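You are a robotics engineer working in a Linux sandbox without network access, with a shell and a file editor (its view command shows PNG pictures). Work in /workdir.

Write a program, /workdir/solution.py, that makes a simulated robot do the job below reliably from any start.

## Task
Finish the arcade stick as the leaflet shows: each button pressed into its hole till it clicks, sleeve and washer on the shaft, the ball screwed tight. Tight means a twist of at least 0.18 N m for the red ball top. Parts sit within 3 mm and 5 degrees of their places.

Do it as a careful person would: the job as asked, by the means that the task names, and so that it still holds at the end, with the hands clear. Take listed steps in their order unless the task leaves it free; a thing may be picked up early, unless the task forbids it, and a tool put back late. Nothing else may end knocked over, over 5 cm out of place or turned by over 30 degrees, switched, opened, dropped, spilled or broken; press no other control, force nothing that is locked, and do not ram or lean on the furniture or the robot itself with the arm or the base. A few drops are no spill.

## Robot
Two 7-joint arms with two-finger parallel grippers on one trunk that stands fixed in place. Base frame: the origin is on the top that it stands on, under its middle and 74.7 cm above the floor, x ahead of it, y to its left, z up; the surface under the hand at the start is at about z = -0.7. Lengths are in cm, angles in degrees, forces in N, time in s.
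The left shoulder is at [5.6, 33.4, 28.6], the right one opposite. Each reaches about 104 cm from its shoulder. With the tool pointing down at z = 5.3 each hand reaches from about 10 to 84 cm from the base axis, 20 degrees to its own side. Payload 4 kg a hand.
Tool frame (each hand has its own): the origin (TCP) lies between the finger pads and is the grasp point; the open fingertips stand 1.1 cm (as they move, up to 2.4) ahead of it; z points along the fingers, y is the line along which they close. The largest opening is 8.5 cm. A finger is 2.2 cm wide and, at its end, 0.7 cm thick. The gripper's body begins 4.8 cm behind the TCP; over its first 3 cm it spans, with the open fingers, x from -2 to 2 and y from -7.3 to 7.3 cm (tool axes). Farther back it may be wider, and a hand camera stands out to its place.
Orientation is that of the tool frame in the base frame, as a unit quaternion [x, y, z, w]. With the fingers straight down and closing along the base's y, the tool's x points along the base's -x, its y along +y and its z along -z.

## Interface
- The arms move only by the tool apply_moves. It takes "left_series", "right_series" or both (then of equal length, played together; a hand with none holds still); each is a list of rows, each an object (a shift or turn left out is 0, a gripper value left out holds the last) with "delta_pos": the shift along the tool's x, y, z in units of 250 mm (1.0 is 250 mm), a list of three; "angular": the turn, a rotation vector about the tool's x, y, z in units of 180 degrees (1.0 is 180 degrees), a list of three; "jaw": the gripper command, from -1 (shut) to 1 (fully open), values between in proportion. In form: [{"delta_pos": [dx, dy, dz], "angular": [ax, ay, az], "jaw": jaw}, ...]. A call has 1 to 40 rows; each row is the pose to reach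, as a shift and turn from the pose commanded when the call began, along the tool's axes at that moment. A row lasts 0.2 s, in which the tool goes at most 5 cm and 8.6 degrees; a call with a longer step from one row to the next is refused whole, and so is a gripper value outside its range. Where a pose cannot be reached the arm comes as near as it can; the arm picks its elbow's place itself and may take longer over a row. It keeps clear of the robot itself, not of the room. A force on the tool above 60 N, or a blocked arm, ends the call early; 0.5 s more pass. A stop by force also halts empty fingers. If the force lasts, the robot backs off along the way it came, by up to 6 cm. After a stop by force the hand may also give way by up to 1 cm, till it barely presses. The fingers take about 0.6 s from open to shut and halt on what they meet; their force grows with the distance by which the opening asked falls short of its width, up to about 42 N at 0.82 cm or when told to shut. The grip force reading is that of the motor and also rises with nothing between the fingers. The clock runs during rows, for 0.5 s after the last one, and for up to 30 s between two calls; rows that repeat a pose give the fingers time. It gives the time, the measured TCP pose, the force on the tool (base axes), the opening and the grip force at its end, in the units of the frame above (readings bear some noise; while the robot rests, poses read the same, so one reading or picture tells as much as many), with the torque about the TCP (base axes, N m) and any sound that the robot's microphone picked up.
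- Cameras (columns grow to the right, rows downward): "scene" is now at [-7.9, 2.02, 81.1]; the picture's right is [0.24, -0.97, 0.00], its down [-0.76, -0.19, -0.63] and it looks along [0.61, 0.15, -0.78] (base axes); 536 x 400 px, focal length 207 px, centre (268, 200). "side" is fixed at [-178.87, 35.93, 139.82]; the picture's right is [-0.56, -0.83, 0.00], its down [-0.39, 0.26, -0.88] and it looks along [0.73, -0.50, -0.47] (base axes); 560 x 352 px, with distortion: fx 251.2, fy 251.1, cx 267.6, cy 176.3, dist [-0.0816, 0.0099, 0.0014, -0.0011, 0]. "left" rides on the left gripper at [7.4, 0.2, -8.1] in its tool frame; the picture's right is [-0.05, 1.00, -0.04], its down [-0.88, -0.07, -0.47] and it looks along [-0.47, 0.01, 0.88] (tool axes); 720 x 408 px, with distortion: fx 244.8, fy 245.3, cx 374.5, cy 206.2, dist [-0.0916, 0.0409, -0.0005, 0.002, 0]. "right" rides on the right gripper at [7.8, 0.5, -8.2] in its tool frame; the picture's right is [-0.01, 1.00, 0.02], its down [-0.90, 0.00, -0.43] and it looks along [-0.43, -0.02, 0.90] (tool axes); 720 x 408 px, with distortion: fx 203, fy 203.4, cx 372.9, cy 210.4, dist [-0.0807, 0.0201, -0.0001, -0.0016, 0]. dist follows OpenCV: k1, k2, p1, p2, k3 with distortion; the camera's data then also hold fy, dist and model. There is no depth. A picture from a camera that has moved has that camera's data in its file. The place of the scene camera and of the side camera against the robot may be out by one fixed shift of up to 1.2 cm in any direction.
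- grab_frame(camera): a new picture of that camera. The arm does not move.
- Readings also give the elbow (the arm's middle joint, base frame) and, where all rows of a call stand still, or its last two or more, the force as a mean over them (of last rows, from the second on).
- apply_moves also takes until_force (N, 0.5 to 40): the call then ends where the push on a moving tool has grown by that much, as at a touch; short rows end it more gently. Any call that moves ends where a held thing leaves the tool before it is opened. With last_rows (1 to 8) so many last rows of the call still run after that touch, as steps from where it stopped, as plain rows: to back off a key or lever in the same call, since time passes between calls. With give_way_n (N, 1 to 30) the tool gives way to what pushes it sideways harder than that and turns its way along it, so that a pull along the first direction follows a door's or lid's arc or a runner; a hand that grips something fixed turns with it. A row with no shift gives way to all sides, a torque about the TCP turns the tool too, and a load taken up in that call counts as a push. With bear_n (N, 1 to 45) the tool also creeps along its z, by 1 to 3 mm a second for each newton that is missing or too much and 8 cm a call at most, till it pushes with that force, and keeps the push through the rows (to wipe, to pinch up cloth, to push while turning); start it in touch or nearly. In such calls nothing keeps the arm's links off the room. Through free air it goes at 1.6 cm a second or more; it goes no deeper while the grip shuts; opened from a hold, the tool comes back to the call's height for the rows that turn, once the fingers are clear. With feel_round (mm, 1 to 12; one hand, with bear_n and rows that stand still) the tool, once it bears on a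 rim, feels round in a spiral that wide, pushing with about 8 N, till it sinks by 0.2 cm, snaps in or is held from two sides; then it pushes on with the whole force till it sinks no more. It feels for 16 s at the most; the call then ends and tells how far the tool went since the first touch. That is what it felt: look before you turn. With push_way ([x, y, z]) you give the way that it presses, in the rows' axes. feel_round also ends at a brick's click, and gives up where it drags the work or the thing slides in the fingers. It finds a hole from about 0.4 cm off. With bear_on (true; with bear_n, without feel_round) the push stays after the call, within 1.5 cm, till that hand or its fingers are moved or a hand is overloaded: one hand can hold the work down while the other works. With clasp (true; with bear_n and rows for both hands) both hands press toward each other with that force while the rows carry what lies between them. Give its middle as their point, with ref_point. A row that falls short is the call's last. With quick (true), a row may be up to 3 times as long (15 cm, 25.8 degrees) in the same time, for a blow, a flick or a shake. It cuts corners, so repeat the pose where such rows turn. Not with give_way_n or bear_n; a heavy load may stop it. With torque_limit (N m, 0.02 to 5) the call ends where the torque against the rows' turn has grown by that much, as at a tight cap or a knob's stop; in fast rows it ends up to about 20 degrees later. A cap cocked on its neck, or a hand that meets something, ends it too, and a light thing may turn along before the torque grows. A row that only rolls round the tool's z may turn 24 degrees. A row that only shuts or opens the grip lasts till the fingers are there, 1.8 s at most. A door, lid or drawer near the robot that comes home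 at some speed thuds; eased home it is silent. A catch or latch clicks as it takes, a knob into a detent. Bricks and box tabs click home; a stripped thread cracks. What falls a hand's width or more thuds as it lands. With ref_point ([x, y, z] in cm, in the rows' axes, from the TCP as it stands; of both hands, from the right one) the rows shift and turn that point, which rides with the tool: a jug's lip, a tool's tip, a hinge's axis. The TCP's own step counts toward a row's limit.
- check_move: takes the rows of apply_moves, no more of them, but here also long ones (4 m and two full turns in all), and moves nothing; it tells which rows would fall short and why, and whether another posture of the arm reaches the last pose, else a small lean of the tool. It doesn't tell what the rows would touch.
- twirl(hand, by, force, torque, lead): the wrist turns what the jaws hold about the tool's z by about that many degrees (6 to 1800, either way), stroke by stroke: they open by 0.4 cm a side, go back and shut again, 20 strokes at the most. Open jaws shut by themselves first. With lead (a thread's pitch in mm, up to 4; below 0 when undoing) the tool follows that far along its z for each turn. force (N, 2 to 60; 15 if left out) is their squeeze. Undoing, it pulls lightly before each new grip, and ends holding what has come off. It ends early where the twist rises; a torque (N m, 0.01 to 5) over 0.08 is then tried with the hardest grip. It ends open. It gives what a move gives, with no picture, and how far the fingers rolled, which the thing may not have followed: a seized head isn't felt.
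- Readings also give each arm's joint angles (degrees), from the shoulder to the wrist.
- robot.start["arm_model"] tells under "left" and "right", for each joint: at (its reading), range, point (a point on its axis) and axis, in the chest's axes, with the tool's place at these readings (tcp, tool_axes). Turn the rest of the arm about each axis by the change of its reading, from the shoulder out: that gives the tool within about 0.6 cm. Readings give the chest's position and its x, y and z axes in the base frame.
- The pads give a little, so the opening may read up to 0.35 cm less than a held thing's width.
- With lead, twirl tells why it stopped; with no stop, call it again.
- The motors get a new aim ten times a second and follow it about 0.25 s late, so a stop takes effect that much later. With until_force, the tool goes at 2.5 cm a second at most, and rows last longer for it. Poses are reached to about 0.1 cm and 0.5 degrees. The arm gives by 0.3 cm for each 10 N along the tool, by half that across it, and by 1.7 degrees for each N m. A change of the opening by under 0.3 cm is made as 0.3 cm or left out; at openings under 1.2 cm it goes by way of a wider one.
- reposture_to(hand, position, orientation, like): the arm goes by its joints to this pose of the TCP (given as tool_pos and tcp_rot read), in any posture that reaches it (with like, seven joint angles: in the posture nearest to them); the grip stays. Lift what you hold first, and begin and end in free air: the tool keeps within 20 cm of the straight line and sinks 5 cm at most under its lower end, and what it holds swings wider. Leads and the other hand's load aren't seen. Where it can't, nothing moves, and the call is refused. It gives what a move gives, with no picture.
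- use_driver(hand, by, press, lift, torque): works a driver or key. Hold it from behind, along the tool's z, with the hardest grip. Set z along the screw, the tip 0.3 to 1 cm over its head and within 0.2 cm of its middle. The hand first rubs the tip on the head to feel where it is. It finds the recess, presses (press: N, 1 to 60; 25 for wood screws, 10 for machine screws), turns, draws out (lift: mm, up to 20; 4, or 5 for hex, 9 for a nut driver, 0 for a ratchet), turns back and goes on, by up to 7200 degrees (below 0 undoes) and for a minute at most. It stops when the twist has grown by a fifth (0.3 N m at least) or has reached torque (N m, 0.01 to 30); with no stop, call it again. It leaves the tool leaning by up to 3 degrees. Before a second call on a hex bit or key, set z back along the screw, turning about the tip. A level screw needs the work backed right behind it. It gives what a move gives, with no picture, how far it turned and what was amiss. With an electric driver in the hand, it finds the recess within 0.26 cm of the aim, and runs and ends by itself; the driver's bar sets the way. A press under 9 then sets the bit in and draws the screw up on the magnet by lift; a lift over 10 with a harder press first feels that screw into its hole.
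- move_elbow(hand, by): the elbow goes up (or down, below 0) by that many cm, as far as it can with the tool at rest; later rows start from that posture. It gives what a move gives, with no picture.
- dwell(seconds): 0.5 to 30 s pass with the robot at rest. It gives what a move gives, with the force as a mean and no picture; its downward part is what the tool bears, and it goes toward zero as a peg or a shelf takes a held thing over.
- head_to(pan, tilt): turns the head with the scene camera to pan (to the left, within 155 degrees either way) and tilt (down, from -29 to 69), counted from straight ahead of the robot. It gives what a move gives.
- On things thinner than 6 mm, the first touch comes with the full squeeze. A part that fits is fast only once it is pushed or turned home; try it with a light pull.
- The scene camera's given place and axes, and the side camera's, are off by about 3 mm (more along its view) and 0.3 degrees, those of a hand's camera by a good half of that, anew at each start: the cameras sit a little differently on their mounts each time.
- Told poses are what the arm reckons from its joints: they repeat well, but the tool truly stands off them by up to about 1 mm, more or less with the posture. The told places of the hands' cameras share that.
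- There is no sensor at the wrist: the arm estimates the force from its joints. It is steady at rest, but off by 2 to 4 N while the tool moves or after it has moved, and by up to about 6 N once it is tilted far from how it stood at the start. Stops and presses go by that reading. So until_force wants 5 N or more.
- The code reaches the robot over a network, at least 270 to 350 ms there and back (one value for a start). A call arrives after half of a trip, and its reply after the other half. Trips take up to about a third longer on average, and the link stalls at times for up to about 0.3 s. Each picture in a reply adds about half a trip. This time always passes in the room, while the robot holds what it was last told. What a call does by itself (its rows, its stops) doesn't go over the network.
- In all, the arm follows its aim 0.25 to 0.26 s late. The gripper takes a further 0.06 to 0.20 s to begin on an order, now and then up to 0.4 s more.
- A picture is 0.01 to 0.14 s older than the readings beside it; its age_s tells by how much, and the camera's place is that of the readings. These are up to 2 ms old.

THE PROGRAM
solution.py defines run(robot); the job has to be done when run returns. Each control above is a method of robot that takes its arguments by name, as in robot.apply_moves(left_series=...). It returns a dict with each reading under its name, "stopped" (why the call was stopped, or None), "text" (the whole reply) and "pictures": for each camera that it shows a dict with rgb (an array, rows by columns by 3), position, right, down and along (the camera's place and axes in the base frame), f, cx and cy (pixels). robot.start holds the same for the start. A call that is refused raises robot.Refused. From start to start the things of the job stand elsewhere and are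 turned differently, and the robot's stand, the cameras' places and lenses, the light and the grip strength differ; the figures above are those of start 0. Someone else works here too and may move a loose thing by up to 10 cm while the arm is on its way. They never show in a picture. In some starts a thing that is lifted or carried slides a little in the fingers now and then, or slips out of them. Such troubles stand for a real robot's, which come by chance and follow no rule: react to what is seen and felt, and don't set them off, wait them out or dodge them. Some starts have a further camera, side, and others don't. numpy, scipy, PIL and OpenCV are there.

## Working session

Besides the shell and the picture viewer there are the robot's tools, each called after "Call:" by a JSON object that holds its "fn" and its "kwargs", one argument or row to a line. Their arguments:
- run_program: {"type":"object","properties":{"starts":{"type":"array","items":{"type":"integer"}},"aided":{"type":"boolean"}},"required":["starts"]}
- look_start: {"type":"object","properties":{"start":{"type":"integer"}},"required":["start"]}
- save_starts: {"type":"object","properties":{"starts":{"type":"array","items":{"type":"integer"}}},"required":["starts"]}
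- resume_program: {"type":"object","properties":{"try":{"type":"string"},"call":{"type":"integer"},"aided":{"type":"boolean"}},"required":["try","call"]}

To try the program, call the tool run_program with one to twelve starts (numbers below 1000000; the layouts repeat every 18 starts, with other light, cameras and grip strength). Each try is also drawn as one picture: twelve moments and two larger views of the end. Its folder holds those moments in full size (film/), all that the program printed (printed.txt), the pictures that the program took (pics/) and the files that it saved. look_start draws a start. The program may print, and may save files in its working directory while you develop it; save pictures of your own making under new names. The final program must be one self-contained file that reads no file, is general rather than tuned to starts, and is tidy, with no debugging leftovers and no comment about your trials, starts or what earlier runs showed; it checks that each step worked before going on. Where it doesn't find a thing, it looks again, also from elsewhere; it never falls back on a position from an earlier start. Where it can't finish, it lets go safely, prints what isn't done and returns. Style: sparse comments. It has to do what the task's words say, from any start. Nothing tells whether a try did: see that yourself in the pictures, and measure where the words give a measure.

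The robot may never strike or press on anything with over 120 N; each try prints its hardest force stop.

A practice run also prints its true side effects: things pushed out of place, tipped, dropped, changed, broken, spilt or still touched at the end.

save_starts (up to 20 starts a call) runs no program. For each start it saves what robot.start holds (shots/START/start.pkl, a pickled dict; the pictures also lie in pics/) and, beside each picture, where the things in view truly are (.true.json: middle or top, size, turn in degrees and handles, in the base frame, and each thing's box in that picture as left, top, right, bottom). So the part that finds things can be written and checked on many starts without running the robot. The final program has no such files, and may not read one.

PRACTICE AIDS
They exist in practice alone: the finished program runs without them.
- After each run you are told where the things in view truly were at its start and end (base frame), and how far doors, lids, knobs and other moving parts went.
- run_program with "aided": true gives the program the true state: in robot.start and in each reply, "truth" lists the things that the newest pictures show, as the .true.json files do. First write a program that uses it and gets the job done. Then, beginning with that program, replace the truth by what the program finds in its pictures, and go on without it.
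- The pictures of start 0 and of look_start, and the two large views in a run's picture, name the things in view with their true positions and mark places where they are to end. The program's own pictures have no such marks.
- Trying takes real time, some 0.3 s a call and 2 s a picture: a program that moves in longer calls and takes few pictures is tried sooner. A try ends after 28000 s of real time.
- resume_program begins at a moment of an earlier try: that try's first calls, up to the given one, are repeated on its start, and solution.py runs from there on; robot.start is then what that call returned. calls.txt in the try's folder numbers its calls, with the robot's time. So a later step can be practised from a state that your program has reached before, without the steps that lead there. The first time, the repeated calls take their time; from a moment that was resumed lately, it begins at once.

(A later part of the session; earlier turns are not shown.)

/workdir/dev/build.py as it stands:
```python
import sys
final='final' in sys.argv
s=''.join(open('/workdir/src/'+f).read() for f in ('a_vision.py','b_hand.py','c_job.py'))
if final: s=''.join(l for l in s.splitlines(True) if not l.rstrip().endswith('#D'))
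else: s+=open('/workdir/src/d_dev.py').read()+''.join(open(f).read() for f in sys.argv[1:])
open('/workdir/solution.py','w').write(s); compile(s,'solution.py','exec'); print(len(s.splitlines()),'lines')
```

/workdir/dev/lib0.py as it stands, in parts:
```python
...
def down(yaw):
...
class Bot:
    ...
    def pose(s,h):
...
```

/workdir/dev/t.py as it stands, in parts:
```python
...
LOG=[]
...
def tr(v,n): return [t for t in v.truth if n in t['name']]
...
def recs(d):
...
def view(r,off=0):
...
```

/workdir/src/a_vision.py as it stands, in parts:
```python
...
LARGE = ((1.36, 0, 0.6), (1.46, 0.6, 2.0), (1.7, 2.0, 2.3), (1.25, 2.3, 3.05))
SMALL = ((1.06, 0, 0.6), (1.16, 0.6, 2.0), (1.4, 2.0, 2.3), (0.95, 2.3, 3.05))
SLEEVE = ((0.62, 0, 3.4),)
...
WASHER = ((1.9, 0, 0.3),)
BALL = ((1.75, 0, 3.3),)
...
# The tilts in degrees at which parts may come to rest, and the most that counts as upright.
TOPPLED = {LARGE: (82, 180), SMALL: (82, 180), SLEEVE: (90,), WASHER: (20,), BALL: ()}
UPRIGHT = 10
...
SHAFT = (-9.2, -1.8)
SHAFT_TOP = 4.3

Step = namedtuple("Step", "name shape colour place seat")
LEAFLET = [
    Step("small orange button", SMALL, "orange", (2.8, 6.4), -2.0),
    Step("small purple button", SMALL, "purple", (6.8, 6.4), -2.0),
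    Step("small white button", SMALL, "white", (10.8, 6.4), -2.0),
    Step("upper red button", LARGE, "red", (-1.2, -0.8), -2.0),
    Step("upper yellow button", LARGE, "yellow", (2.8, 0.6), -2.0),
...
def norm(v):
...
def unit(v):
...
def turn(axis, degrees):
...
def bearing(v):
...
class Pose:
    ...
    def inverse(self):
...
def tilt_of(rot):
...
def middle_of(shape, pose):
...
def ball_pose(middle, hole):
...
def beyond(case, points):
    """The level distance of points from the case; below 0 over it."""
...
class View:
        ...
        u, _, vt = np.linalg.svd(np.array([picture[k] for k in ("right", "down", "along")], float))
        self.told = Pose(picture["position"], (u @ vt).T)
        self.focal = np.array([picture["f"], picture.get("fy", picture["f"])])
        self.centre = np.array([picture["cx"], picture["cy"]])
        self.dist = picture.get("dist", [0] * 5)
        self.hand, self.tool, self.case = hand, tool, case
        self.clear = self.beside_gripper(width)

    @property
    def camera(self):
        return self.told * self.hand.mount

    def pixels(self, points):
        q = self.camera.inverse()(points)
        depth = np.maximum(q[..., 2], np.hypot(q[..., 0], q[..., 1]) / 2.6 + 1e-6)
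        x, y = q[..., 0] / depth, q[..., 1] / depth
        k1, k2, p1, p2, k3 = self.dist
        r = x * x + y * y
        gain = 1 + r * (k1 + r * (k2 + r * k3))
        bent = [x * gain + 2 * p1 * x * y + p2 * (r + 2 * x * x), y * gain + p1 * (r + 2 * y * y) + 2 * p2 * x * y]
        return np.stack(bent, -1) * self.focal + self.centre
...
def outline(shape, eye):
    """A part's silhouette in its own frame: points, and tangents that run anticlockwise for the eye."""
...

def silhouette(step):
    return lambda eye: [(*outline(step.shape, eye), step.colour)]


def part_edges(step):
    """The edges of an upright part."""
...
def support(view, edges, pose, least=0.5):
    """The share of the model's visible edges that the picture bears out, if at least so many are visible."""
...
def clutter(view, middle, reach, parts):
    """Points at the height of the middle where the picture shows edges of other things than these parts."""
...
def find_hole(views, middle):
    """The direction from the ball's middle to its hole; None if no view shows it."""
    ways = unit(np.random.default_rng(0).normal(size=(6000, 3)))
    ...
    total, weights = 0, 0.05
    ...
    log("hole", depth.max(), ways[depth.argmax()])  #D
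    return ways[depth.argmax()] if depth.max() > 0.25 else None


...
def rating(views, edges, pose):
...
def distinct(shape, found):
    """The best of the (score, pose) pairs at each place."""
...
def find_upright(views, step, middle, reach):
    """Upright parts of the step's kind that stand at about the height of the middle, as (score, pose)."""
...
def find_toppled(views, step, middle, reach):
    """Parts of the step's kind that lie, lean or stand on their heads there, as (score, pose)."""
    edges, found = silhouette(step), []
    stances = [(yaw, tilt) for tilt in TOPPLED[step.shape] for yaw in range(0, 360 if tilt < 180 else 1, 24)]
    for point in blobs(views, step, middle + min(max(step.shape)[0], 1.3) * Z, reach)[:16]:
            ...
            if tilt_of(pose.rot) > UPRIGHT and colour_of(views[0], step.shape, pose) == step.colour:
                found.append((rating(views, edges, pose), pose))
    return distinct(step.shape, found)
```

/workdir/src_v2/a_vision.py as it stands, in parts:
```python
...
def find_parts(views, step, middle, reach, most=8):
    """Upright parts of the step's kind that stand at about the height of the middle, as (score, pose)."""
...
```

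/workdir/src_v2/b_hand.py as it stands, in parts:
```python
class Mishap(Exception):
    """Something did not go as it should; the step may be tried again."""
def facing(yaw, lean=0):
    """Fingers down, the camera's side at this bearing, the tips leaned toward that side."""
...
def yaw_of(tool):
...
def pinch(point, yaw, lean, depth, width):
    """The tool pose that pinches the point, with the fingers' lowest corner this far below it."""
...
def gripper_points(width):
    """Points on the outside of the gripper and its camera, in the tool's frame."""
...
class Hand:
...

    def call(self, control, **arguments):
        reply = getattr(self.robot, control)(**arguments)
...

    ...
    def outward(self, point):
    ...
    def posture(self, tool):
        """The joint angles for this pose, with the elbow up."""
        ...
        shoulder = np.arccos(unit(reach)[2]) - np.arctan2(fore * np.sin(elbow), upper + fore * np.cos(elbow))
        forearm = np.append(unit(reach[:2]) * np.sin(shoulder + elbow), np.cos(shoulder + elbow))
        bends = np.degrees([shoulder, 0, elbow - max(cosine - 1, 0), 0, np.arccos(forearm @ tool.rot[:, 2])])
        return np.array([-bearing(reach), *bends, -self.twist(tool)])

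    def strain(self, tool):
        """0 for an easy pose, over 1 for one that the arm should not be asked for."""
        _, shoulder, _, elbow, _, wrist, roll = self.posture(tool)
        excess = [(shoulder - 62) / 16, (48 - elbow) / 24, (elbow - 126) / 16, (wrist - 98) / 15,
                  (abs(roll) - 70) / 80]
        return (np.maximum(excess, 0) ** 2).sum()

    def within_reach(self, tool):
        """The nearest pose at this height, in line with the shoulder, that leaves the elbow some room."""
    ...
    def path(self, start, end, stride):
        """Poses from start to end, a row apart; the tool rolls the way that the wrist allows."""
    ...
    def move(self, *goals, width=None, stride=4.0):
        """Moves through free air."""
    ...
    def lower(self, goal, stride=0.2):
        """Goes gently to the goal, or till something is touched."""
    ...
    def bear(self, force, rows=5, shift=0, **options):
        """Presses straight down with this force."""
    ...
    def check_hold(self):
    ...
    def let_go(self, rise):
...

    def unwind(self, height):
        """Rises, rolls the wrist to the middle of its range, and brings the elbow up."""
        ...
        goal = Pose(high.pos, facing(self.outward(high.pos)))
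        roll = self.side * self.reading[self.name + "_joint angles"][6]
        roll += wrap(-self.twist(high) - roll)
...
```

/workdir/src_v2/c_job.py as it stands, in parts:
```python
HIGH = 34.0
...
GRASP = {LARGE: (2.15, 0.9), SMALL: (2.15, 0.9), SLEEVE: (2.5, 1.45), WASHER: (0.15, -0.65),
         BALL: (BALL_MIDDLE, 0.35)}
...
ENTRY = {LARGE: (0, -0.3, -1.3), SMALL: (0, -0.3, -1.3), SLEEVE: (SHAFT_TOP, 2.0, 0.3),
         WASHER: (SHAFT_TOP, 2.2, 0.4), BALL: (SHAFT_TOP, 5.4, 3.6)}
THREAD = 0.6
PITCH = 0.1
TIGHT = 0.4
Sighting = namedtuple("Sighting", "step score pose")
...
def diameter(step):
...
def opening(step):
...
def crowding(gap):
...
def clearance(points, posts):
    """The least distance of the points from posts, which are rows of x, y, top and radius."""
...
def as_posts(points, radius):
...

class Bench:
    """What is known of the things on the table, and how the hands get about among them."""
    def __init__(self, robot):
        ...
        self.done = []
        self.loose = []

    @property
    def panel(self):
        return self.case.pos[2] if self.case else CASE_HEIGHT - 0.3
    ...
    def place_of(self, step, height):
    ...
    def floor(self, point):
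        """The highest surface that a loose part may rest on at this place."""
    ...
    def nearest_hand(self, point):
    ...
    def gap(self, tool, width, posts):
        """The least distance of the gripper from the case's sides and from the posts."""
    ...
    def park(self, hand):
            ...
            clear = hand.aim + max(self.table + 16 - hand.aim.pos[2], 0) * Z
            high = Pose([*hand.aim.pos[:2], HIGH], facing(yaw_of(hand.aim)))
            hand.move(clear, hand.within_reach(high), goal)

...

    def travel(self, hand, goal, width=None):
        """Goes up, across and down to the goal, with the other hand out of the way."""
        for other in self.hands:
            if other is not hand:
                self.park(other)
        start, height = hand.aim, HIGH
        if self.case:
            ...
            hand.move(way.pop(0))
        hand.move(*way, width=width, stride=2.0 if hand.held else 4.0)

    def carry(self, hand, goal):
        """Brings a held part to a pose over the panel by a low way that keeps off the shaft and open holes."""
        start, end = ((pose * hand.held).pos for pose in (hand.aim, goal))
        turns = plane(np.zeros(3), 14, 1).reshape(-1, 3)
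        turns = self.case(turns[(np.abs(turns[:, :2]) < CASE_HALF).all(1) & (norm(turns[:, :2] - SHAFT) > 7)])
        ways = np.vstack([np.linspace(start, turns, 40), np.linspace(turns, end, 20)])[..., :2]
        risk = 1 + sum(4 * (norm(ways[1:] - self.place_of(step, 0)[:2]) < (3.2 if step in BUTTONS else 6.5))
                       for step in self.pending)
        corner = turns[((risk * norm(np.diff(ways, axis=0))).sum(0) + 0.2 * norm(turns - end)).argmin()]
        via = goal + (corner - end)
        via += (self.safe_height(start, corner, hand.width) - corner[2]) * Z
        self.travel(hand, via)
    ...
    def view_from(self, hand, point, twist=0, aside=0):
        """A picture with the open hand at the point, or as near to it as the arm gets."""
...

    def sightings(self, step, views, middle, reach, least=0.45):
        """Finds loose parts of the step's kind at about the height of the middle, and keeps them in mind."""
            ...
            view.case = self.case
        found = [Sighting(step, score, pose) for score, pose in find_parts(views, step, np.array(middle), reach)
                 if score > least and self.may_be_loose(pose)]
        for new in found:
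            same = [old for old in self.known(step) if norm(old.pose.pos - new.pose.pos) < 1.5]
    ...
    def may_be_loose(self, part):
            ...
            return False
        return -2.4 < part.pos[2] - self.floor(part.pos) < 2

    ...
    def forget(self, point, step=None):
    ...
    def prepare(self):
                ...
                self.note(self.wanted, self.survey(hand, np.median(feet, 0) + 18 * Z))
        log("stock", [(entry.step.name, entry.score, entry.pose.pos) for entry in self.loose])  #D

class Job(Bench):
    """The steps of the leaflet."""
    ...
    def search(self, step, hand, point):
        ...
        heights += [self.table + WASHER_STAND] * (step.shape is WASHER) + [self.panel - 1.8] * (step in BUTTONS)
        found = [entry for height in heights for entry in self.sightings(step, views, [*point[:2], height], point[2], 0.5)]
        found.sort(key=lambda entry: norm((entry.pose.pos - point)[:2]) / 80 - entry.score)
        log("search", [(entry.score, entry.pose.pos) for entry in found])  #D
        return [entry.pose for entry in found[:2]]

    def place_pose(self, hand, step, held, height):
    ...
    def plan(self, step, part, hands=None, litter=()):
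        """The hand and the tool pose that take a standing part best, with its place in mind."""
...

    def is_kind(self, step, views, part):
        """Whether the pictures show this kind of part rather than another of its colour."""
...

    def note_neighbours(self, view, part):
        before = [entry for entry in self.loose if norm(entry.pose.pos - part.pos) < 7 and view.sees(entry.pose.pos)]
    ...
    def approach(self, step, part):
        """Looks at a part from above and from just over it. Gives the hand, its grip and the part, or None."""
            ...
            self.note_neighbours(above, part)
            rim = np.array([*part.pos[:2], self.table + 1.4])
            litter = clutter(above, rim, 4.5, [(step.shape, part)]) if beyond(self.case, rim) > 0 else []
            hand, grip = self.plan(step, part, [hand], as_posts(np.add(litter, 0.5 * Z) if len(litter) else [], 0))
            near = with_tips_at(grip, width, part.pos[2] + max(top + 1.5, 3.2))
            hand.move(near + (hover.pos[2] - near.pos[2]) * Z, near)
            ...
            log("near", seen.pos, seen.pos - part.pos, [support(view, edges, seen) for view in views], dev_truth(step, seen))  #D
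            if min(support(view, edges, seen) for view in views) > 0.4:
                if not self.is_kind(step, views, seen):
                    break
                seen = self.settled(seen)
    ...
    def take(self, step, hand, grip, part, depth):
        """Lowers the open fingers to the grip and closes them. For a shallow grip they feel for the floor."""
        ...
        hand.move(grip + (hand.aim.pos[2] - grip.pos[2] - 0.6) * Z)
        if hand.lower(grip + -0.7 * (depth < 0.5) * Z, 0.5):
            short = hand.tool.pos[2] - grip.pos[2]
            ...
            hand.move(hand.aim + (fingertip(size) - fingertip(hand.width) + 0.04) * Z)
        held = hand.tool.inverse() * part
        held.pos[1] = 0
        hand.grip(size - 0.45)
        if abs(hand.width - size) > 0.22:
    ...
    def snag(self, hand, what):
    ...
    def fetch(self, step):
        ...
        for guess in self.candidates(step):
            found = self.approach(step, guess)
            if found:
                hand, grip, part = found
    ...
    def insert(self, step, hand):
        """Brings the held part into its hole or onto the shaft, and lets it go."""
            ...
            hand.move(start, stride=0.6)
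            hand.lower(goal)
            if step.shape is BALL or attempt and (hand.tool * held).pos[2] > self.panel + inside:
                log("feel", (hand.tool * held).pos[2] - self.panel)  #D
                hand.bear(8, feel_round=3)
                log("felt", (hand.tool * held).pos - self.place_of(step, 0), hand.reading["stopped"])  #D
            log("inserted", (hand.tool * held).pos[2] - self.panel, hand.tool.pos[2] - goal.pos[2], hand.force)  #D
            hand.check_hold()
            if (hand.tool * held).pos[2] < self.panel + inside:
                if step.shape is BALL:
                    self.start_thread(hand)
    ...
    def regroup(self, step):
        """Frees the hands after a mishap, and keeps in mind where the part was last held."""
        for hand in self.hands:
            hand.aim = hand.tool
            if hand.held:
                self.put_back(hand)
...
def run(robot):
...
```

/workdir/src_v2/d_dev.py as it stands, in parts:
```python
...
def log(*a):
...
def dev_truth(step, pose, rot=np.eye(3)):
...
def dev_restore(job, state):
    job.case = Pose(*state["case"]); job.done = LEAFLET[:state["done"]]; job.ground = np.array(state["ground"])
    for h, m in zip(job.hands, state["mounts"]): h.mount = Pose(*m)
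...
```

View /workdir/tmp/o.png

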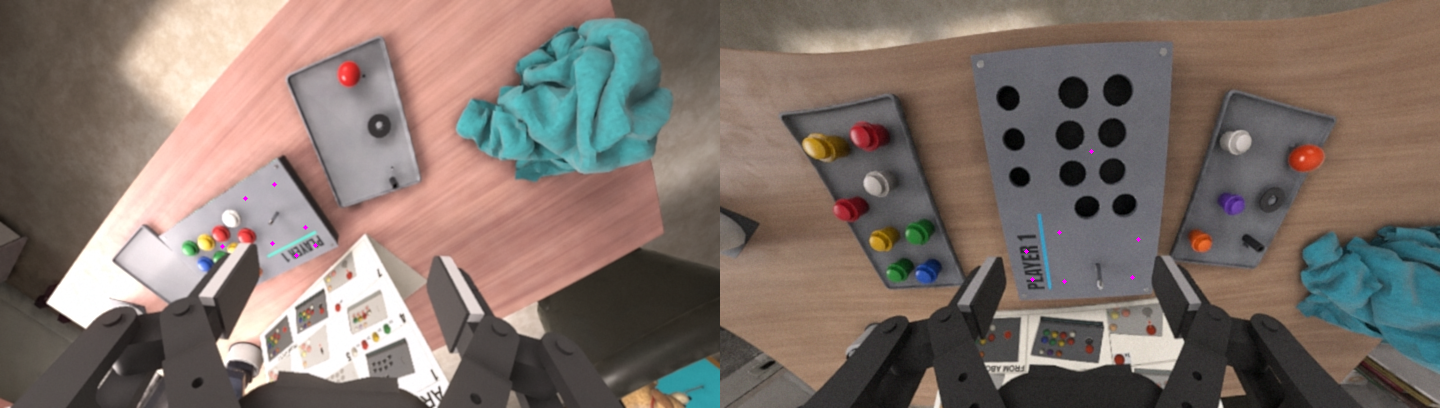

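```bash
cd /workdir && sed -n 129,137p runs/017_start29/log.txt | cut -c1-140; python3 - <<'E'
def edit(p,pairs):
    s=open(p).read()
    for a,b in pairs:
        assert s.count(a)==1,(s.count(a),a)
        s=s.replace(a,b)
    open(p,'w').write(s)
open('dev/ed.py','w').write('''def edit(p,pairs):
    s=open(p).read()
    for a,b in pairs:
        assert s.count(a)==1,(s.count(a),a)
        s=s.replace(a,b)
    open(p,'w').write(s)
def swap(p,start,end,new):
    s=open(p).read(); i=s.index(start); j=s.index(end,i) if end else len(s); open(p,'w').write(s[:i]+new+s[j:])
A,B,C,D=('/workdir/src/'+f for f in ('a_vision.py','b_hand.py','c_job.py','d_dev.py'))
''')
edit('src/a_vision.py',[
('''def silhouette(step):
    return lambda eye: [(*outline(step.shape, eye), step.colour)]
''','''def silhouette(step):
    radius, _, top = step.shape[-1]
    shape = step.shape + ((0.55 * radius, top, top + 0.2),) if len(step.shape) > 1 else step.shape
    return lambda eye: [(*outline(shape, eye), step.colour)]
'''),
('TOPPLED = {LARGE: (82, 180), SMALL: (82, 180), SLEEVE: (90,), WASHER: (20,), BALL: ()}','TOPPLED = {LARGE: (82,), SMALL: (82,), SLEEVE: (90,), WASHER: (20,), BALL: ()}'),
('range(0, 360 if tilt < 180 else 1, 24)','range(0, 360, 24)'),
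("lie, lean or stand on their heads there","lie or lean there"),
("found.append((rating(views, edges, pose), pose))","found.append((rating(views, edges, pose) - 0.1, pose))"),
('''SHAFT_TOP = 4.3
''','''SHAFT_TOP = 4.3
BARE_SPOTS = ((-4.5, 2.6), (-12.0, 2.7), (-12.0, -6.5), (-6.0, -6.8))
# Between four fitted buttons the ball cannot roll.
NEST = (4.8, -1.55)
'''),
])
edit('src/b_hand.py',[
('''        forearm = np.append(unit(reach[:2]) * np.sin(shoulder + elbow), np.cos(shoulder + elbow))
        bends = np.degrees([shoulder, 0, elbow - max(cosine - 1, 0), 0, np.arccos(forearm @ tool.rot[:, 2])])
        return np.array([-bearing(reach), *bends, -self.twist(tool)])
''','''        wrist = (turn(Z, bearing(reach)) @ turn(Y, np.degrees(shoulder + elbow))).T @ tool.rot
        bends = np.degrees([shoulder, 0, elbow - max(cosine - 1, 0)])
        return np.array([-bearing(reach), *bends, bearing(wrist[:, 2]), tilt_of(wrist), -bearing(wrist[2])])
'''),
('''        _, shoulder, _, elbow, _, wrist, roll = self.posture(tool)
        excess = [(shoulder - 62) / 16, (48 - elbow) / 24, (elbow - 126) / 16, (wrist - 98) / 15,
                  (abs(roll) - 70) / 80]
''','''        _, shoulder, _, elbow, forearm, wrist, roll = self.posture(tool)
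        excess = [(shoulder - 62) / 16, (48 - elbow) / 24, (elbow - 126) / 16, (abs(forearm) - 65) / 30,
                  (12 - wrist) / 12, (wrist - 98) / 15, (abs(roll) - 70) / 80]
'''),
('''    def call(self, control''','''    @property
    def joints(self):
        return self.reading[self.name + "_joint angles"]

    def call(self, control'''),
('''self.side * self.reading[self.name + "_joint angles"][6]''','self.side * self.joints[6]'),
('''    def unwind(self''','''    def raise_elbow(self):
        highest = self.shoulder[2] + self.links[0] * np.cos(np.radians(self.posture(self.tool)[1]))
        sag = highest - self.reading[self.name + "_elbow"][2]
        if sag > 3:
            self.call("move_elbow", hand=self.name, by=float(sag))

    def unwind(self'''),
])
edit('src/c_job.py',[
('BALL: (SHAFT_TOP, 5.4, 3.6)}','BALL: (SHAFT_TOP, 4.4, 3.6)}\nLEANS = range(-40, 66, 5)'),
('''        self.loose = []

''','''        self.loose = []
        self.ground = self.upright_at = np.zeros((0, 3))

'''),
('''    def travel(self, hand, goal, width=None):
        """Goes up, across and down to the goal, with the other hand out of the way."""
        for other in self.hands:
            if other is not hand:
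                self.park(other)
''','''    def make_ready(self, hand):
        """Gets the other hand out of the way, and rights a wrist that has bent over backward."""
        for other in self.hands:
            if other is not hand:
                self.park(other)
        if hand.joints[5] < -20 and not hand.held:
            hand.unwind(self.table + 22)

    def travel(self, hand, goal, width=None):
        """Goes up, across and down to the goal."""
        self.make_ready(hand)
'''),
('''        hand.move(*way, width=width, stride=2.0 if hand.held else 4.0)
''','''        hand.move(*way, width=width, stride=2.0 if hand.held else 4.0)
        hand.raise_elbow()

    def swing(self, hand, goal, width=None):
        """Travels between steep leans; the tool rolls only while it points down."""
        self.make_ready(hand)
        up, over = (pose + (self.panel + SHAFT_TOP + 4.5 - pose.pos[2]) * Z for pose in (hand.aim, goal))
        hand.move(up, *(hand.within_reach(pointing_down(pose)) for pose in (up, over)), stride=2.5)
        hand.raise_elbow()
        hand.move(over, width=width)
        hand.raise_elbow()
        hand.move(goal, stride=1.5)
'''),
('''class Bench:''','''def pointing_down(tool):
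    return Pose(tool.pos, facing(yaw_of(tool)))


class Bench:'''),
('''            high = Pose([*hand.aim.pos[:2], HIGH], facing(yaw_of(hand.aim)))
''','''            high = pointing_down(hand.aim + (HIGH - hand.aim.pos[2]) * Z)
'''),
('''    def sightings(self, step, views, middle, reach, least=0.45):''','''    def sightings(self, step, views, middle, reach, least=0.45, any_stance=False):'''),
('''        found = [Sighting(step, score, pose) for score, pose in find_parts(views, step, np.array(middle), reach)
                 if score > least and self.may_be_loose(pose)]
''','''        found = find_upright(views, step, np.array(middle), reach)
        if any_stance:
            found = distinct(step.shape, found + find_toppled(views, step, np.array(middle), reach))
        found = [Sighting(step, score, pose) for score, pose in found if score > least and self.may_be_loose(pose)]
'''),
("return -2.4 < part.pos[2] - self.floor(part.pos) < 2","return -2.4 < part.pos[2] - self.floor(part.pos) < 2.4"),
('''        log("stock",''','''        self.upright_at = np.reshape([entry.pose.pos for entry in self.loose if entry.score > 0.7], (-1, 3))
        self.ground = np.vstack([self.upright_at, [self.place_of(step, 0) for step in LEAFLET]])
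        log("stock",'''),
('''        found = [entry for height in heights for entry in self.sightings(step, views, [*point[:2], height], point[2], 0.5)]
        found.sort(key=lambda entry: norm((entry.pose.pos - point)[:2]) / 80 - entry.score)
        log("search", [(entry.score, entry.pose.pos) for entry in found])  #D
        return [entry.pose for entry in found[:2]]
''','''        found = [(entry.score - norm((entry.pose.pos - point)[:2]) / 80, entry.pose) for height in heights
                 for entry in self.sightings(step, views, [*point[:2], height], point[2], 0.5, any_stance=True)]
        log("search", [(score, pose.pos, tilt_of(pose.rot)) for score, pose in distinct(step.shape, found)])  #D
        return [pose for _, pose in distinct(step.shape, found)[:2]]
'''),
('''    def is_kind(self''','''    def awkwardness(self, hand, tool, width, posts):
        """The cost of a steeply leaned pose. A low wrist has to stay over ground that is known to be free."""
        body, wrist = tool(gripper_points(width))[12:], tool(-hand.links[2] * Z)
        below = np.where(beyond(self.case, body) < 1, self.panel, self.table + 1.3)
        astray = norm((self.ground - wrist)[:, :2]).min() - (wrist[2] - self.table - 15)
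        cost = 2 * max(hand.strain(tool), hand.strain(tool + 7 * Z)) + (max(astray, 0) / 4) ** 2
        return cost + crowding(self.gap(tool, width, posts)) + crowding((body[:, 2] - below).min())

    def plan_set_down(self, step, hand, lean, upright, posts):
        """The cheapest tool pose that sets a part down on the panel with this lean, and its cost."""
        places = BARE_SPOTS if step.shape is not BALL else BARE_SPOTS[:1] if upright else [NEST]
        height, options = GRASP[step.shape][0] if upright else diameter(step) / 2, []
        for place, twist in itertools.product(places, range(-135, 136, 15)):
            point = self.case([*place, height])
            tool = pinch(point, hand.outward(point) + twist, lean, TURNING_DEPTH, diameter(step))
            options.append((self.awkwardness(hand, tool, diameter(step) + 0.6, posts), tool))
        return min(options, key=lambda option: option[0])

    def plan_turn(self, step, part, litter, sure):
        """The hand, its grip and the pose of letting go that bring a toppled part nearest to upright."""
        point, options = part(GRASP[step.shape][0] * Z), []
        posts = self.posts(but=part.pos)
        posts = posts[norm(posts[:, :2] - self.case([*NEST, 0])[:2]) > 3.5 * (step.shape is BALL)]
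        set_down = lru_cache(None)(lambda *how: self.plan_set_down(step, *how, posts))
        yaws = bearing(part.rot[:, 2]) + np.arange(0, 360, 20 if step.shape is BALL else 180)
        for hand, yaw, lean in itertools.product(self.hands, yaws, LEANS):
            grip = pinch(point, yaw, lean, TURNING_DEPTH, diameter(step))
            cost = self.awkwardness(hand, grip, opening(step), np.vstack([posts, *self.snags]))
            cost += crowding(clearance(grip(gripper_points(opening(step)))[:12], litter)) / 2
            for then in LEANS if abs(hand.twist(grip)) < 150 else ():
                tilt = tilt_of(facing(yaw, then) @ grip.rot.T @ part.rot)
                if tilt < UPRIGHT:
                    price = tilt / 10
                elif step.shape is BALL:
                    price = 3 + max(tilt, 60) / 20
                else:
                    price = 4 + abs(tilt - TOPPLED[step.shape][0]) / 3
                effort, goal = set_down(hand, then, tilt < UPRIGHT and sure)
                options.append((cost + price + effort, hand, grip, goal))
                options[-1] += ((cost, price, effort, lean, then, tilt),)  #D
        log("plan_turn", *[(o[1].name, o[0], o[1].twist(o[2]), o[1].twist(o[3]), o[4], o[1].posture(o[2]), o[1].posture(o[3])) for o in [min(options, key=lambda option: option[0])]])  #D
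        return min(options, key=lambda option: option[0])[1:4]

    def may_be_toppled(self, step, part):
        """The ball looks the same whichever way it has rolled, so it is trusted only where it has stood."""
        if step.shape is BALL:
            return norm((self.upright_at - part.pos)[:, :2]).min(initial=9) > 0.8
        return tilt_of(part.rot) > UPRIGHT

    def stand_up(self, step, part):
        """Takes a toppled part and sets it down turned, till it stands upright. Gives its pose, or None."""
        sure = step.shape is not BALL
        if not sure:
            # Till the hole has been seen, the ball is turned as if it stood on its head.
            part = ball_pose(middle_of(BALL, part), Z)
        for turns in range(7):
            middle = middle_of(step.shape, part)
            hand = self.nearest_hand(middle)
            views = [self.view_from(hand, middle + 8 * Z, twist) for twist in (-110, 0, 110)]
            self.forget(part.pos)
            found = self.sightings(step, views, [*middle[:2], self.floor(middle)], 5, any_stance=True)
            log("stand_up", [(entry.score, entry.pose.pos, tilt_of(entry.pose.rot)) for entry in found], dev_truth(step, part))  #D
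            if not found:
                if turns:
                    break
                return None
            seen = found[0].pose
            if step.shape is BALL:
                hole = find_hole(views, middle_of(BALL, seen))
                rolled = turns and norm((seen.pos - middle)[:2]) > 0.8
                sure = hole is not None or sure and not rolled
                guess = -part.rot[:, 2] if sure or tilt_of(part.rot) > UPRIGHT else Z
                seen = ball_pose(middle_of(BALL, seen), guess if hole is None else hole)
            if tilt_of(seen.rot) < UPRIGHT:
                self.upright_at = np.vstack([self.upright_at, found[0].pose.pos])
                return found[0].pose
            part = self.turn_over(step, seen, self.litter(step, views[1], seen), sure)
        raise Mishap("it would not stand up")

    def turn_over(self, step, part, litter, sure):
        hand, grip, goal = self.plan_turn(step, part, litter, sure)
        self.swing(hand, grip + 3 * Z, opening(step))
        self.take(step, hand, grip, part, TURNING_DEPTH)
        self.swing(hand, goal + 2 * Z)
        hand.check_hold()
        part = goal * hand.held
        hand.lower(goal + -0.6 * Z)
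        log("set down", hand.tool.pos - goal.pos, tilt_of(part.rot), hand.force)  #D
        hand.let_go(7)
        hand.move(pointing_down(hand.aim))
        return part

    def litter(self, step, view, part):
        """Posts for a tray's rim and other unknown things that the picture shows around a part."""
        rim = np.array([*part.pos[:2], self.table + 1.4])
        if beyond(self.case, rim) < 0:
            return []
        return as_posts(clutter(view, rim, 4.5, [(step.shape, part)]) + 0.5 * Z, 0)

    def is_kind(self'''),
('''            rim = np.array([*part.pos[:2], self.table + 1.4])
            litter = clutter(above, rim, 4.5, [(step.shape, part)]) if beyond(self.case, rim) > 0 else []
            hand, grip = self.plan(step, part, [hand], as_posts(np.add(litter, 0.5 * Z) if len(litter) else [], 0))
''','''            hand, grip = self.plan(step, part, [hand], self.litter(step, above, part))
'''),
('''            if min(support(view, edges, seen) for view in views) > 0.4:
                if not self.is_kind(step, views, seen):
''','''            if min(support(view, edges, seen) for view in views) > 0.4:
                if not (self.is_kind(step, views, seen) and self.looks_upright(step, views, seen)):
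'''),
('''    def note_neighbours(''','''    def looks_upright(self, step, views, part):
        if step.shape is BALL and find_hole(views, middle_of(BALL, part)) is not None:
            self.upright_at = self.upright_at[:0]
        score = rating(views, part_edges(step), part)
        rivals = [rival for rival, _ in find_toppled(views, step, part.pos, 1.5) if rival > score]
        log("rivals", score, [(s, tilt_of(p.rot)) for s, p in find_toppled(views, step, part.pos, 1.5)])  #D
        return not rivals and not self.may_be_toppled(step, part)

    def note_neighbours('''),
('''        if hand.lower(grip + -0.7 * (depth < 0.5) * Z, 0.5):''','''        if hand.lower(grip + min(depth - 0.8, 0) * Z, 0.5):'''),
('''        held = hand.tool.inverse() * part
        held.pos[1] = 0
''','''        if norm((hand.tool.pos - grip.pos)[:2]) > 0.4:
            raise self.snag(hand, "the arm did not reach it")
        held = hand.tool.inverse() * part
        held += -middle_of(step.shape, held)[1] * Y
'''),
('''            found = self.approach(step, guess)
''','''            if self.may_be_toppled(step, guess):
                guess = self.stand_up(step, guess)
            found = guess and self.approach(step, guess)
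'''),
('''            hand.lower(goal)
            if step.shape is BALL or attempt and (hand.tool * held).pos[2] > self.panel + inside:
                log("feel", (hand.tool * held).pos[2] - self.panel)  #D
                hand.bear(8, feel_round=3)
''','''            hand.lower(goal)
            caught = True
            if step.shape is BALL or attempt and (hand.tool * held).pos[2] > self.panel + inside:
                log("feel", (hand.tool * held).pos[2] - self.panel)  #D
                caught = "sank" in str(hand.bear(8, feel_round=3)) or step.shape is not BALL
'''),
("            if (hand.tool * held).pos[2] < self.panel + inside:\n","            if caught and (hand.tool * held).pos[2] < self.panel + inside:\n"),
('''        """Frees the hands after a mishap, and keeps in mind where the part was last held."""
''','''        """Frees the hands after a mishap, and keeps in mind where the part was last held."""
        if step.shape is BALL:
            self.upright_at = self.upright_at[:0]
'''),
("THREAD = 0.6\n","TURNING_DEPTH = 0.5\nTHREAD = 0.6\n"),
])
edit('src/d_dev.py',[('job.ground = np.array(state["ground"])','job.ground = job.upright_at = np.array(state["ground"])')])
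E
python3 dev/build.py && cat > tmp/v7.py <<'E'
import sys; sys.path.insert(0,'dev')
from t import *
L=LEAFLET
for d,sets in (('016_start7',[(199,205,209),(226,232,236),(236,),(222,224)]),('016_start3',[(199,205,209),(226,),(226,228)])):
    R=recs('runs/'+d)
    for ns in sets:
        V=[view(R[n]) for n in ns]; T=tr(V[0],'ball')[0]
        sc,p=find_upright(V,L[13],np.array([*T['centre'][:2],V[0].case.pos[2]-4.0]),3)[0]
        t0=time.time(); h=find_hole(V,middle_of(BALL,p))
        print(ns,'%.2f'%sc,T['tilt'],'%.2f'%LOG[-1][1],h is not None and round(tilt_of(ball_pose(p.pos,h).rot)),'%.2fs'%(time.time()-t0))
import re
for d in sorted(glob.glob('runs/017_*')):
    R=recs(d); ls=open(d+'/log.txt').read().split('===== ball')
    if len(ls)<2: continue
    ns=[int(re.search(r'(\d+) \d+s '+k,ls[1]).group(1)) for k in ('above','near')]
    V=[view(R[n]) for n in ns]; T=tr(V[0],'ball')[0]
    sc,p=find_upright(V,L[13],np.array([*T['centre'][:2],V[0].case.pos[2]-4.0]),3)[0]; find_hole(V,middle_of(BALL,p)); print('%.2f'%LOG[-1][1],end=' ')
E
python3 tmp/v7.py
```

```text
250 500s ===== lower red button
250 500s candidates [[1.00 [15.91 9.67 0.21]] [0.30 [74.25 -12.97 -0.07]]]
250 500s plan right 1.08 twist 0.00 z [0.00 0.00 -1.00] gap 7.48 9.00 strain 0.00
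253 503s above [[0.75 [16.01 9.56 0.17]]]
253 503s plan right 1.10 twist -10.00 z [0.00 0.00 -1.00] gap 7.46 1.06 strain 0.00
255 506s near [16.07 9.59 0.35] [0.06 0.03 0.18] [0.74 0.77] TRUTH-est [0.03 0.01 -0.00] size [3.40 3.40 3.30] tilt 0 foot_top_z [0.30 3.60]
255 506s has_cap [1.22 0.74]
260 523s search [[0.78 [16.01 9.59 0.34]] [0.76 [16.03 9.54 0.53]]]
260 523s plan right 1.08 twist 0.00 z [0.00 0.00 -1.00] gap 7.36 9.00 strain 0.00
1562 lines
(199, 205, 209) 0.86 52 0.03 False 0.05s
(226, 232, 236) 0.82 143 0.76 144 0.05s
(236,) 0.92 143 0.14 False 0.02s
(222, 224) 0.90 143 0.53 145 0.03s
(199, 205, 209) 0.90 159 0.74 161 0.05s
(226,) 0.96 144 0.23 False 0.02s
(226, 228) 0.90 144 0.65 145 0.03s
0.00 0.00 0.04 0.01 0.01 0.01 0.00 0.03 0.01 
```

```bash
cd /workdir && sed -i 's/if depth.max() > 0.25 else None/if depth.max() > 0.16 else None/' src/a_vision.py && cat > dev/mkresume.py <<'E'
import sys,re,subprocess
d,n=sys.argv[1],int(sys.argv[2])
st=[l for l in open('/workdir/runs/%s/states.txt'%d) if int(l.split()[0])<=n][-1]
state=eval(st.split(' ',1)[1])
if not state['ground']:
    l=[l for l in open('/workdir/runs/%s/log.txt'%d) if ' stock ' in l][0]
    state['ground']=[[float(x) for x in m[1].split()] for m in re.findall(r'([\d.]+) \[([-\d. ]+)\]',l) if float(m[0])>.7]
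open('/workdir/tmp/xr.py','w').write('''

def _prep(job):
    dev_restore(job, %r)
    job.ground = np.vstack([job.ground, [job.place_of(s, 0) for s in LEAFLET]])
Job.prepare = _prep
'''%state)
print('state of call',st.split()[0],'done',state['done'])
subprocess.run(['python3','/workdir/dev/build.py','/workdir/tmp/xr.py',*sys.argv[3:]])
E
python3 dev/mkresume.py 016_start7 238; tail -2 runs/016_start7/calls.txt | cut -c1-100
```

```text
1568 lines
state of call 238 done 0
237 494.0 s apply_moves
238 494.3 s grab_frame
```

Call:
{"fn": "resume_program", "kwargs": {
  "try": "016_start7",
  "call": 238,
  "aided": true
}}

```text
start 7: the program crashed; ended at 1314 s after 347 calls; force stops 0; side effects: none; picture: runs/018_start7/film.png
truly, at the start (base frame, cm): arcade stick case middle [45.6, -5.4, 3.5], turned 139.0 degrees; shaft sleeve middle [66.6, -31.8, 1.3], turned 111.0 degrees; dust washer middle [71.9, -24.6, 0.6], turned 119.0 degrees; large red button middle [24.6, 17.9, 1.3], turned -132.0 degrees; large yellow button middle [33.1, 10.1, 1.3], turned 6.0 degrees; large green button middle [32.1, 20.7, 1.3], turned -119.0 degrees; large blue button middle [27.4, 6.0, 1.3], turned -152.0 degrees; large white button middle [21.5, 12.3, 1.3], turned -80.0 degrees; large red button middle [37.9, 21.2, 1.3], turned 166.0 degrees; large yellow button middle [36.3, 16.4, 1.3], turned 173.0 degrees; large green button middle [34.9, 25.4, 1.3], turned 95.0 degrees; small orange button middle [59.4, -25.9, 1.3], turned 82.0 degrees; small purple button middle [70.5, -13.7, 1.3], turned -120.0 degrees; small white button middle [66.7, -21.7, 1.3], turned 47.0 degrees; red ball top middle [75.5, -16.5, 1.3], turned 57.0 degrees; arcade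 stick leaflet middle [27.9, -24.3, 12.4], turned 133.0 degrees
truly, at the end (base frame, cm): arcade stick case middle [45.6, -5.4, 3.5], turned 139.0 degrees; shaft sleeve middle [67.7, -7.7, -0.2], turned 111.0 degrees; dust washer middle [58.0, 4.5, -0.7], turned 146.0 degrees; large red button middle [24.6, 17.9, 1.3], turned -132.0 degrees; large yellow button middle [33.1, 10.1, 1.3], turned 6.0 degrees; large green button middle [32.1, 20.7, 1.3], turned -119.0 degrees; large blue button middle [27.4, 6.0, 1.3], turned -152.0 degrees; large white button middle [22.0, 13.5, 1.3], turned -125.0 degrees; large red button middle [42.0, 21.2, 1.3], turned 62.0 degrees; large yellow button middle [36.3, 16.4, 1.3], turned 173.0 degrees; large green button middle [34.9, 25.4, 1.3], turned 95.0 degrees; small orange button middle [39.3, -8.4, 3.3], turned -20.0 degrees; small purple button middle [63.0, -1.4, 0.5], turned -87.0 degrees; small white button middle [46.6, -15.0, 5.0], turned 98.0 degrees; red ball top middle [74.6, -17.0, 1.3], turned -172.0 degrees; stick parts tray middle [68.8, -22.8, 0.0], turned 146.0 degrees
The small orange button: it is nowhere to be seen.
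The small orange button: it is nowhere to be seen.
The small purple button: the arm did not reach it.
The small purple button: the arm did not reach it.
The small purple button: the arm did not reach it.
The small purple button: the arm did not reach it.
Stopped: the small purple button could not be fitted. Not done: small purple button, small white button, upper red button, upper yellow button, upper green button, upper blue button, lower white button, lower red button, lower yellow button, lower green button, sleeve, washer, ball top.
Traceback (most recent call last):
  File "solution.py", line 1501, in run
    job.park(hand)
    ~~~~~~~~^^^^^^
  File "solution.py", line 876, in park
    hand.move(clear, hand.within_reach(high), goal)
    ~~~~~~~~~^^^^^^^^^^^^^^^^^^^^^^^^^^^^^^^^^^^^^^
  File "solution.py", line 703, in move
    raise Mishap(stopped)
<run_path>.Mishap: stopped in row 5 (right hand): the arm was blocked (hand on the other arm); the commanded pose is now the measured one
```

```bash
cd /workdir && grep -v "search \[\]" runs/018_start7/log.txt | cut -c1-250 | head -60
```

```text
0 0s ===== small orange button
0 0s candidates [[0.30 [24.65 17.82 -0.64]]]
0 0s plan right 0.60 twist 0.00 z [0.00 0.00 -1.00] gap 3.02 9.00 strain 0.00
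4 506s above [[0.47 [24.84 18.01 -0.56]]]
4 506s plan right 1.75 twist -5.00 z [0.00 0.00 -1.00] gap 2.50 0.15 strain 0.00
6 509s near [24.95 18.05 -0.09] [0.11 0.04 0.47] [0.47 0.38] TRUTH-est [33.95 -44.35 -0.56] size [2.80 2.80 3.30] tilt 82 foot_top_z [-1.00 2.90]
6 509s plan right 0.60 twist 0.00 z [0.00 0.00 -1.00] gap 2.38 9.00 strain 0.00
9 512s above [[0.44 [24.87 18.06 -0.46]]]
9 512s plan right 1.71 twist -10.00 z [0.00 0.00 -1.00] gap 2.82 0.16 strain 0.00
11 516s near [24.96 18.15 0.10] [0.09 0.08 0.56] [0.48 0.39] TRUTH-est [33.94 -44.45 -0.75] size [2.80 2.80 3.30] tilt 82 foot_top_z [-1.00 2.90]
11 516s plan right 0.60 twist 0.00 z [0.00 0.00 -1.00] gap 2.55 9.00 strain 0.00
14 519s above [[0.44 [24.84 18.04 -0.32]]]
14 519s plan right 1.72 twist -10.00 z [0.00 0.00 -1.00] gap 2.87 0.16 strain 0.00
16 522s near [24.96 18.08 -0.06] [0.12 0.04 0.27] [0.42 0.39] TRUTH-est [33.94 -44.38 -0.59] size [2.80 2.80 3.30] tilt 82 foot_top_z [-1.00 2.90]
16 522s plan right 0.60 twist 0.00 z [0.00 0.00 -1.00] gap 2.59 9.00 strain 0.00
19 525s above [[0.48 [24.92 18.07 -0.20]]]
19 525s plan right 1.71 twist -10.00 z [0.00 0.00 -1.00] gap 2.94 0.16 strain 0.00
21 529s near [25.00 18.13 0.22] [0.08 0.06 0.42] [0.50 0.37] TRUTH-est [33.90 -44.43 -0.87] size [2.80 2.80 3.30] tilt 82 foot_top_z [-1.00 2.90]
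30 554s search [[0.22 [22.76 18.51 0.36] 82.19]]
37 576s stand_up [] TRUTH-est [34.60 -44.25 0.41] size [2.80 2.80 3.30] tilt 82 foot_top_z [-1.00 2.90]
52 614s search [[0.02 [23.74 19.36 0.32] 83.53]]
55 632s EVENT None  [left hand out of reach, approached as far as the arm can] [26.04 16.84 8.43]
60 641s stand_up [] TRUTH-est [34.35 -44.23 0.49] size [2.80 2.80 3.30] tilt 82 foot_top_z [-1.00 2.90]
68 666s EVENT None  [left hand out of reach, approached as far as the arm can] [63.59 16.92 34.00]
70 668s EVENT None  [left hand out of reach, approached as far as the arm can] [63.59 16.92 34.00]
71 669s EVENT None  [left hand out of reach, approached as far as the arm can] [63.59 16.92 33.99]
74 678s EVENT None  [left hand out of reach, approached as far as the arm can] [38.70 5.25 33.98]
76 680s EVENT None  [left hand out of reach, approached as far as the arm can] [35.65 2.71 34.06]
77 682s EVENT None  [left hand out of reach, approached as far as the arm can] [35.66 2.74 34.07]
78 682s search [[0.32 [25.31 16.96 1.56] 0.00]]
78 682s plan right 0.60 twist 0.00 z [0.00 0.00 -1.00] gap 1.59 9.00 strain 0.00
81 698s above []
92 726s MISHAP it is nowhere to be seen
92 726s candidates []
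98 745s EVENT None  [left hand out of reach, approached as far as the arm can] [44.45 6.30 34.06]
112 781s search [[0.02 [23.73 19.27 0.37] 83.18]]
115 802s EVENT None  [left hand out of reach, approached as far as the arm can] [26.21 16.79 8.46]
118 809s EVENT None  [left hand out of reach, approached as far as the arm can] [26.04 16.69 8.50]
121 813s stand_up [] TRUTH-est [34.32 -44.18 0.43] size [2.80 2.80 3.30] tilt 82 foot_top_z [-1.00 2.90]
129 838s EVENT None  [left hand out of reach, approached as far as the arm can] [63.57 16.94 33.94]
131 841s EVENT None  [left hand out of reach, approached as far as the arm can] [63.59 17.13 33.95]
132 842s EVENT None  [left hand out of reach, approached as far as the arm can] [63.59 17.12 33.97]
135 851s EVENT None  [left hand out of reach, approached as far as the arm can] [38.65 5.24 34.08]
137 854s EVENT None  [left hand out of reach, approached as far as the arm can] [35.35 2.76 34.10]
138 855s EVENT None  [left hand out of reach, approached as far as the arm can] [35.36 2.76 34.12]
139 855s search [[0.30 [25.32 16.95 1.54] 0.00]]
139 855s plan right 0.60 twist 0.00 z [0.00 0.00 -1.00] gap 1.58 9.00 strain 0.00
142 872s above []
153 902s MISHAP it is nowhere to be seen
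153 902s candidates []
159 920s EVENT None  [left hand out of reach, approached as far as the arm can] [44.47 6.29 33.98]
160 920s search [[0.21 [22.73 18.06 0.38] 81.80]]
162 933s EVENT None  [left hand out of reach, approached as far as the arm can] [25.76 16.55 8.53]
167 942s stand_up [] TRUTH-est [34.55 -44.20 0.39] size [2.80 2.80 3.30] tilt 82 foot_top_z [-1.00 2.90]
182 980s search [[0.02 [22.82 18.06 0.45] 82.47]]
185 998s EVENT None  [left hand out of reach, approached as far as the arm can] [25.84 16.39 8.67]
190 1007s stand_up [] TRUTH-est [34.49 -44.01 0.33] size [2.80 2.80 3.30] tilt 82 foot_top_z [-1.00 2.90]
198 1032s EVENT None  [left hand out of reach, approached as far as the arm can] [63.48 16.85 33.82]
200 1034s EVENT None  [left hand out of reach, approached as far as the arm can] [63.55 16.98 34.01]
201 1035s EVENT None  [left hand out of reach, approached as far as the arm can] [63.54 16.98 33.99]
```

```bash
cd /workdir && grep -v "EVENT None" runs/018_start7/log.txt | awk '$1>200' | cut -c1-290 | head -32; awk '($1>=53 && $1<=68)' runs/018_start7/moves.txt | cut -c1-135 | sed 's/F \[[^]]*\]//'; grep -c . runs/018_start7/moves.txt
```

```text
202 1035s search [[0.08 [60.36 -26.47 0.44] 83.24]]
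211 1061s stand_up [[0.63 [60.46 -26.07 0.72] 81.77]] TRUTH-est [0.15 0.50 0.37] size [2.80 2.80 3.30] tilt 82 foot_top_z [-1.00 2.90]
211 1061s plan_turn [right 5.22 2.50 -90.20 [1.14 4.08 0.00 -15 -15 81.77] [-7.96 57.25 0.00 68.53 -0.60 69.21 -1.89] [-19.71 40.53 0.00 98.02 20.84 45.88 65.46]]
218 1076s held [2.75 -0.00 1.37] slide 0.00 0.65 0.65 TRUTH-est [0.02 0.06 -0.01] size [2.80 2.80 3.30] tilt 82 foot_top_z [-1.00 2.90]
223 1088s set down [0.06 -0.01 -0.31] 81.88 [-0.10 0.30 3.30]
232 1104s stand_up [[0.59 [48.04 -12.52 4.74] 81.39]] TRUTH-est [-0.34 -0.26 -0.32] size [2.80 2.80 3.30] tilt 82 foot_top_z [2.80 7.10]
232 1104s plan_turn [right 1.06 91.56 75.67 [0.00 0.14 0.92 -40 40 1.39] [-53.00 49.25 0.00 94.31 -42.80 61.60 -38.89] [-4.84 54.32 0.00 79.09 46.93 61.16 -124.36]]
239 1116s held [-0.90 0.00 3.40] slide 0.00 0.78 0.78 TRUTH-est [-0.01 0.00 0.01] size [2.80 2.80 3.30] tilt 82 foot_top_z [2.80 7.10]
245 1130s set down [0.03 -0.00 -0.53] 1.08 [0.30 -0.50 0.70]
255 1153s stand_up [[0.79 [58.82 -7.59 3.60] 0.00]] TRUTH-est [0.03 0.00 -1.00] size [2.80 2.80 3.30] tilt 0 foot_top_z [3.60 7.00]
255 1153s plan right 0.00 twist 0.00 z [0.00 0.00 -1.00] gap 3.71 9.00 strain 0.00
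258 1159s above [[0.83 [58.86 -7.56 3.71]]]
258 1159s plan right 0.00 twist 0.00 z [0.00 0.00 -1.00] gap 3.75 9.00 strain 0.00
260 1162s near [58.86 -7.56 3.74] [-0.00 -0.00 0.03] [0.82 0.83] TRUTH-est [-0.06 -0.04 -0.09] size [2.80 2.80 3.30] tilt 0 foot_top_z [3.60 7.00]
260 1162s rivals 0.82 [[0.27 81.03]]
264 1168s held [-0.02 -0.01 3.25] slide 0.00 0.70 0.70 TRUTH-est [-0.05 -0.03 -0.12] size [2.80 2.80 3.30] tilt 0 foot_top_z [3.60 7.00]
268 1176s held [-0.02 -0.01 3.25] slide 0.00 0.63 0.63 TRUTH-est [-0.02 -0.04 -0.10] size [2.80 2.80 3.30] tilt 1 foot_top_z [5.30 8.60]
268 1176s track_case [-0.02 0.02 -0.00] -0.03 0.95
270 1180s inserted -0.53 0.01 [2.10 -0.50 -0.60]
273 1183s in_place 0.90 [0.02 -0.00 0.13] orange TRUTH-est [0.04 0.08 0.08] size [2.80 2.80 3.30] tilt 0 foot_top_z [1.80 5.10]
276 1188s press 0.16 [-0.80 -0.20 0.50]
277 1190s pressed 0.01 [-3.60 -2.10 20.40] True
278 1192s ===== small purple button
278 1192s candidates []
285 1207s search [[0.27 [64.38 -0.61 0.36] 79.00]]
292 1231s stand_up [[0.59 [64.40 -0.65 0.35] 83.40]] TRUTH-est [0.08 -0.10 -0.17] size [2.80 2.80 3.30] tilt 82 foot_top_z [-1.50 2.40]
292 1231s plan_turn [left 4.47 59.39 -44.78 [0.00 4.47 0.00 10 10 83.40] [35.54 61.66 0.00 57.86 10.75 56.45 -69.15] [42.87 48.87 0.00 77.68 -10.22 47.25 55.13]]
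300 1254s MISHAP the arm did not reach it
300 1254s candidates [[0.79 [64.40 -0.65 0.35]]]
309 1269s stand_up [[0.55 [64.38 -0.58 0.38] 82.00]] TRUTH-est [0.05 0.01 -0.04] size [2.80 2.80 3.30] tilt 82 foot_top_z [-1.50 2.40]
309 1269s plan_turn [right 4.00 1.21 -44.72 [0.00 4.00 0.00 10 10 82.00] [-29.17 56.09 0.00 70.89 0.34 43.02 -1.55] [-33.76 36.34 0.00 106.17 -14.54 31.81 61.64]]
315 1278s MISHAP the arm did not reach it
53 623.20 r apply 17 [42.89 -59.33 34.04] yaw -35  w 8.52 [-7 22 43 77 -15 86 15]    
54 630.60 l apply 33 [26.07 16.83 8.51] yaw 211  w 8.52 [167 -34 114 139 55 38 52]    
55 632.10 l move_ 0 [26.04 16.84 8.43] yaw 211  w 8.52 [173 -27 126 139 46 31 63] {'by': 4.534627256598469}   [left
57 636.50 l apply 16 [26.14 16.81 8.51] yaw -39  w 8.52 [172 -28 123 139 48 32 -49]    
59 640.90 l apply 16 [25.98 16.82 8.40] yaw 71  w 8.52 [175 -26 129 139 44 30 -154]    
61 647.10 l apply 19 [42.53 59.32 33.97] yaw 35  w 8.52 [105 -60 64 78 62 117 -52]    
62 650.10 r apply 7 [53.01 -53.39 34.05] yaw -13  w 8.52 [-3 30 37 64 -17 90 23]    
64 653.10 r apply 9 [56.94 -36.67 34.00] yaw -13  w 8.52 [14 29 34 64 -16 90 3]    
66 660.60 r apply 9 [42.56 -59.29 33.92] yaw -35  w 8.52 [-6 22 46 78 -16 85 16]    
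67 664.60 l apply 16 [63.59 16.88 33.98] yaw -23  w 8.52 [175 -56 96 38 63 112 -13]    
68 665.70 l move_ 0 [63.59 16.92 34.00] yaw -23  w 8.52 [175 -56 96 38 63 112 -13] {'by': 6.37774629988516}   [left
242
```

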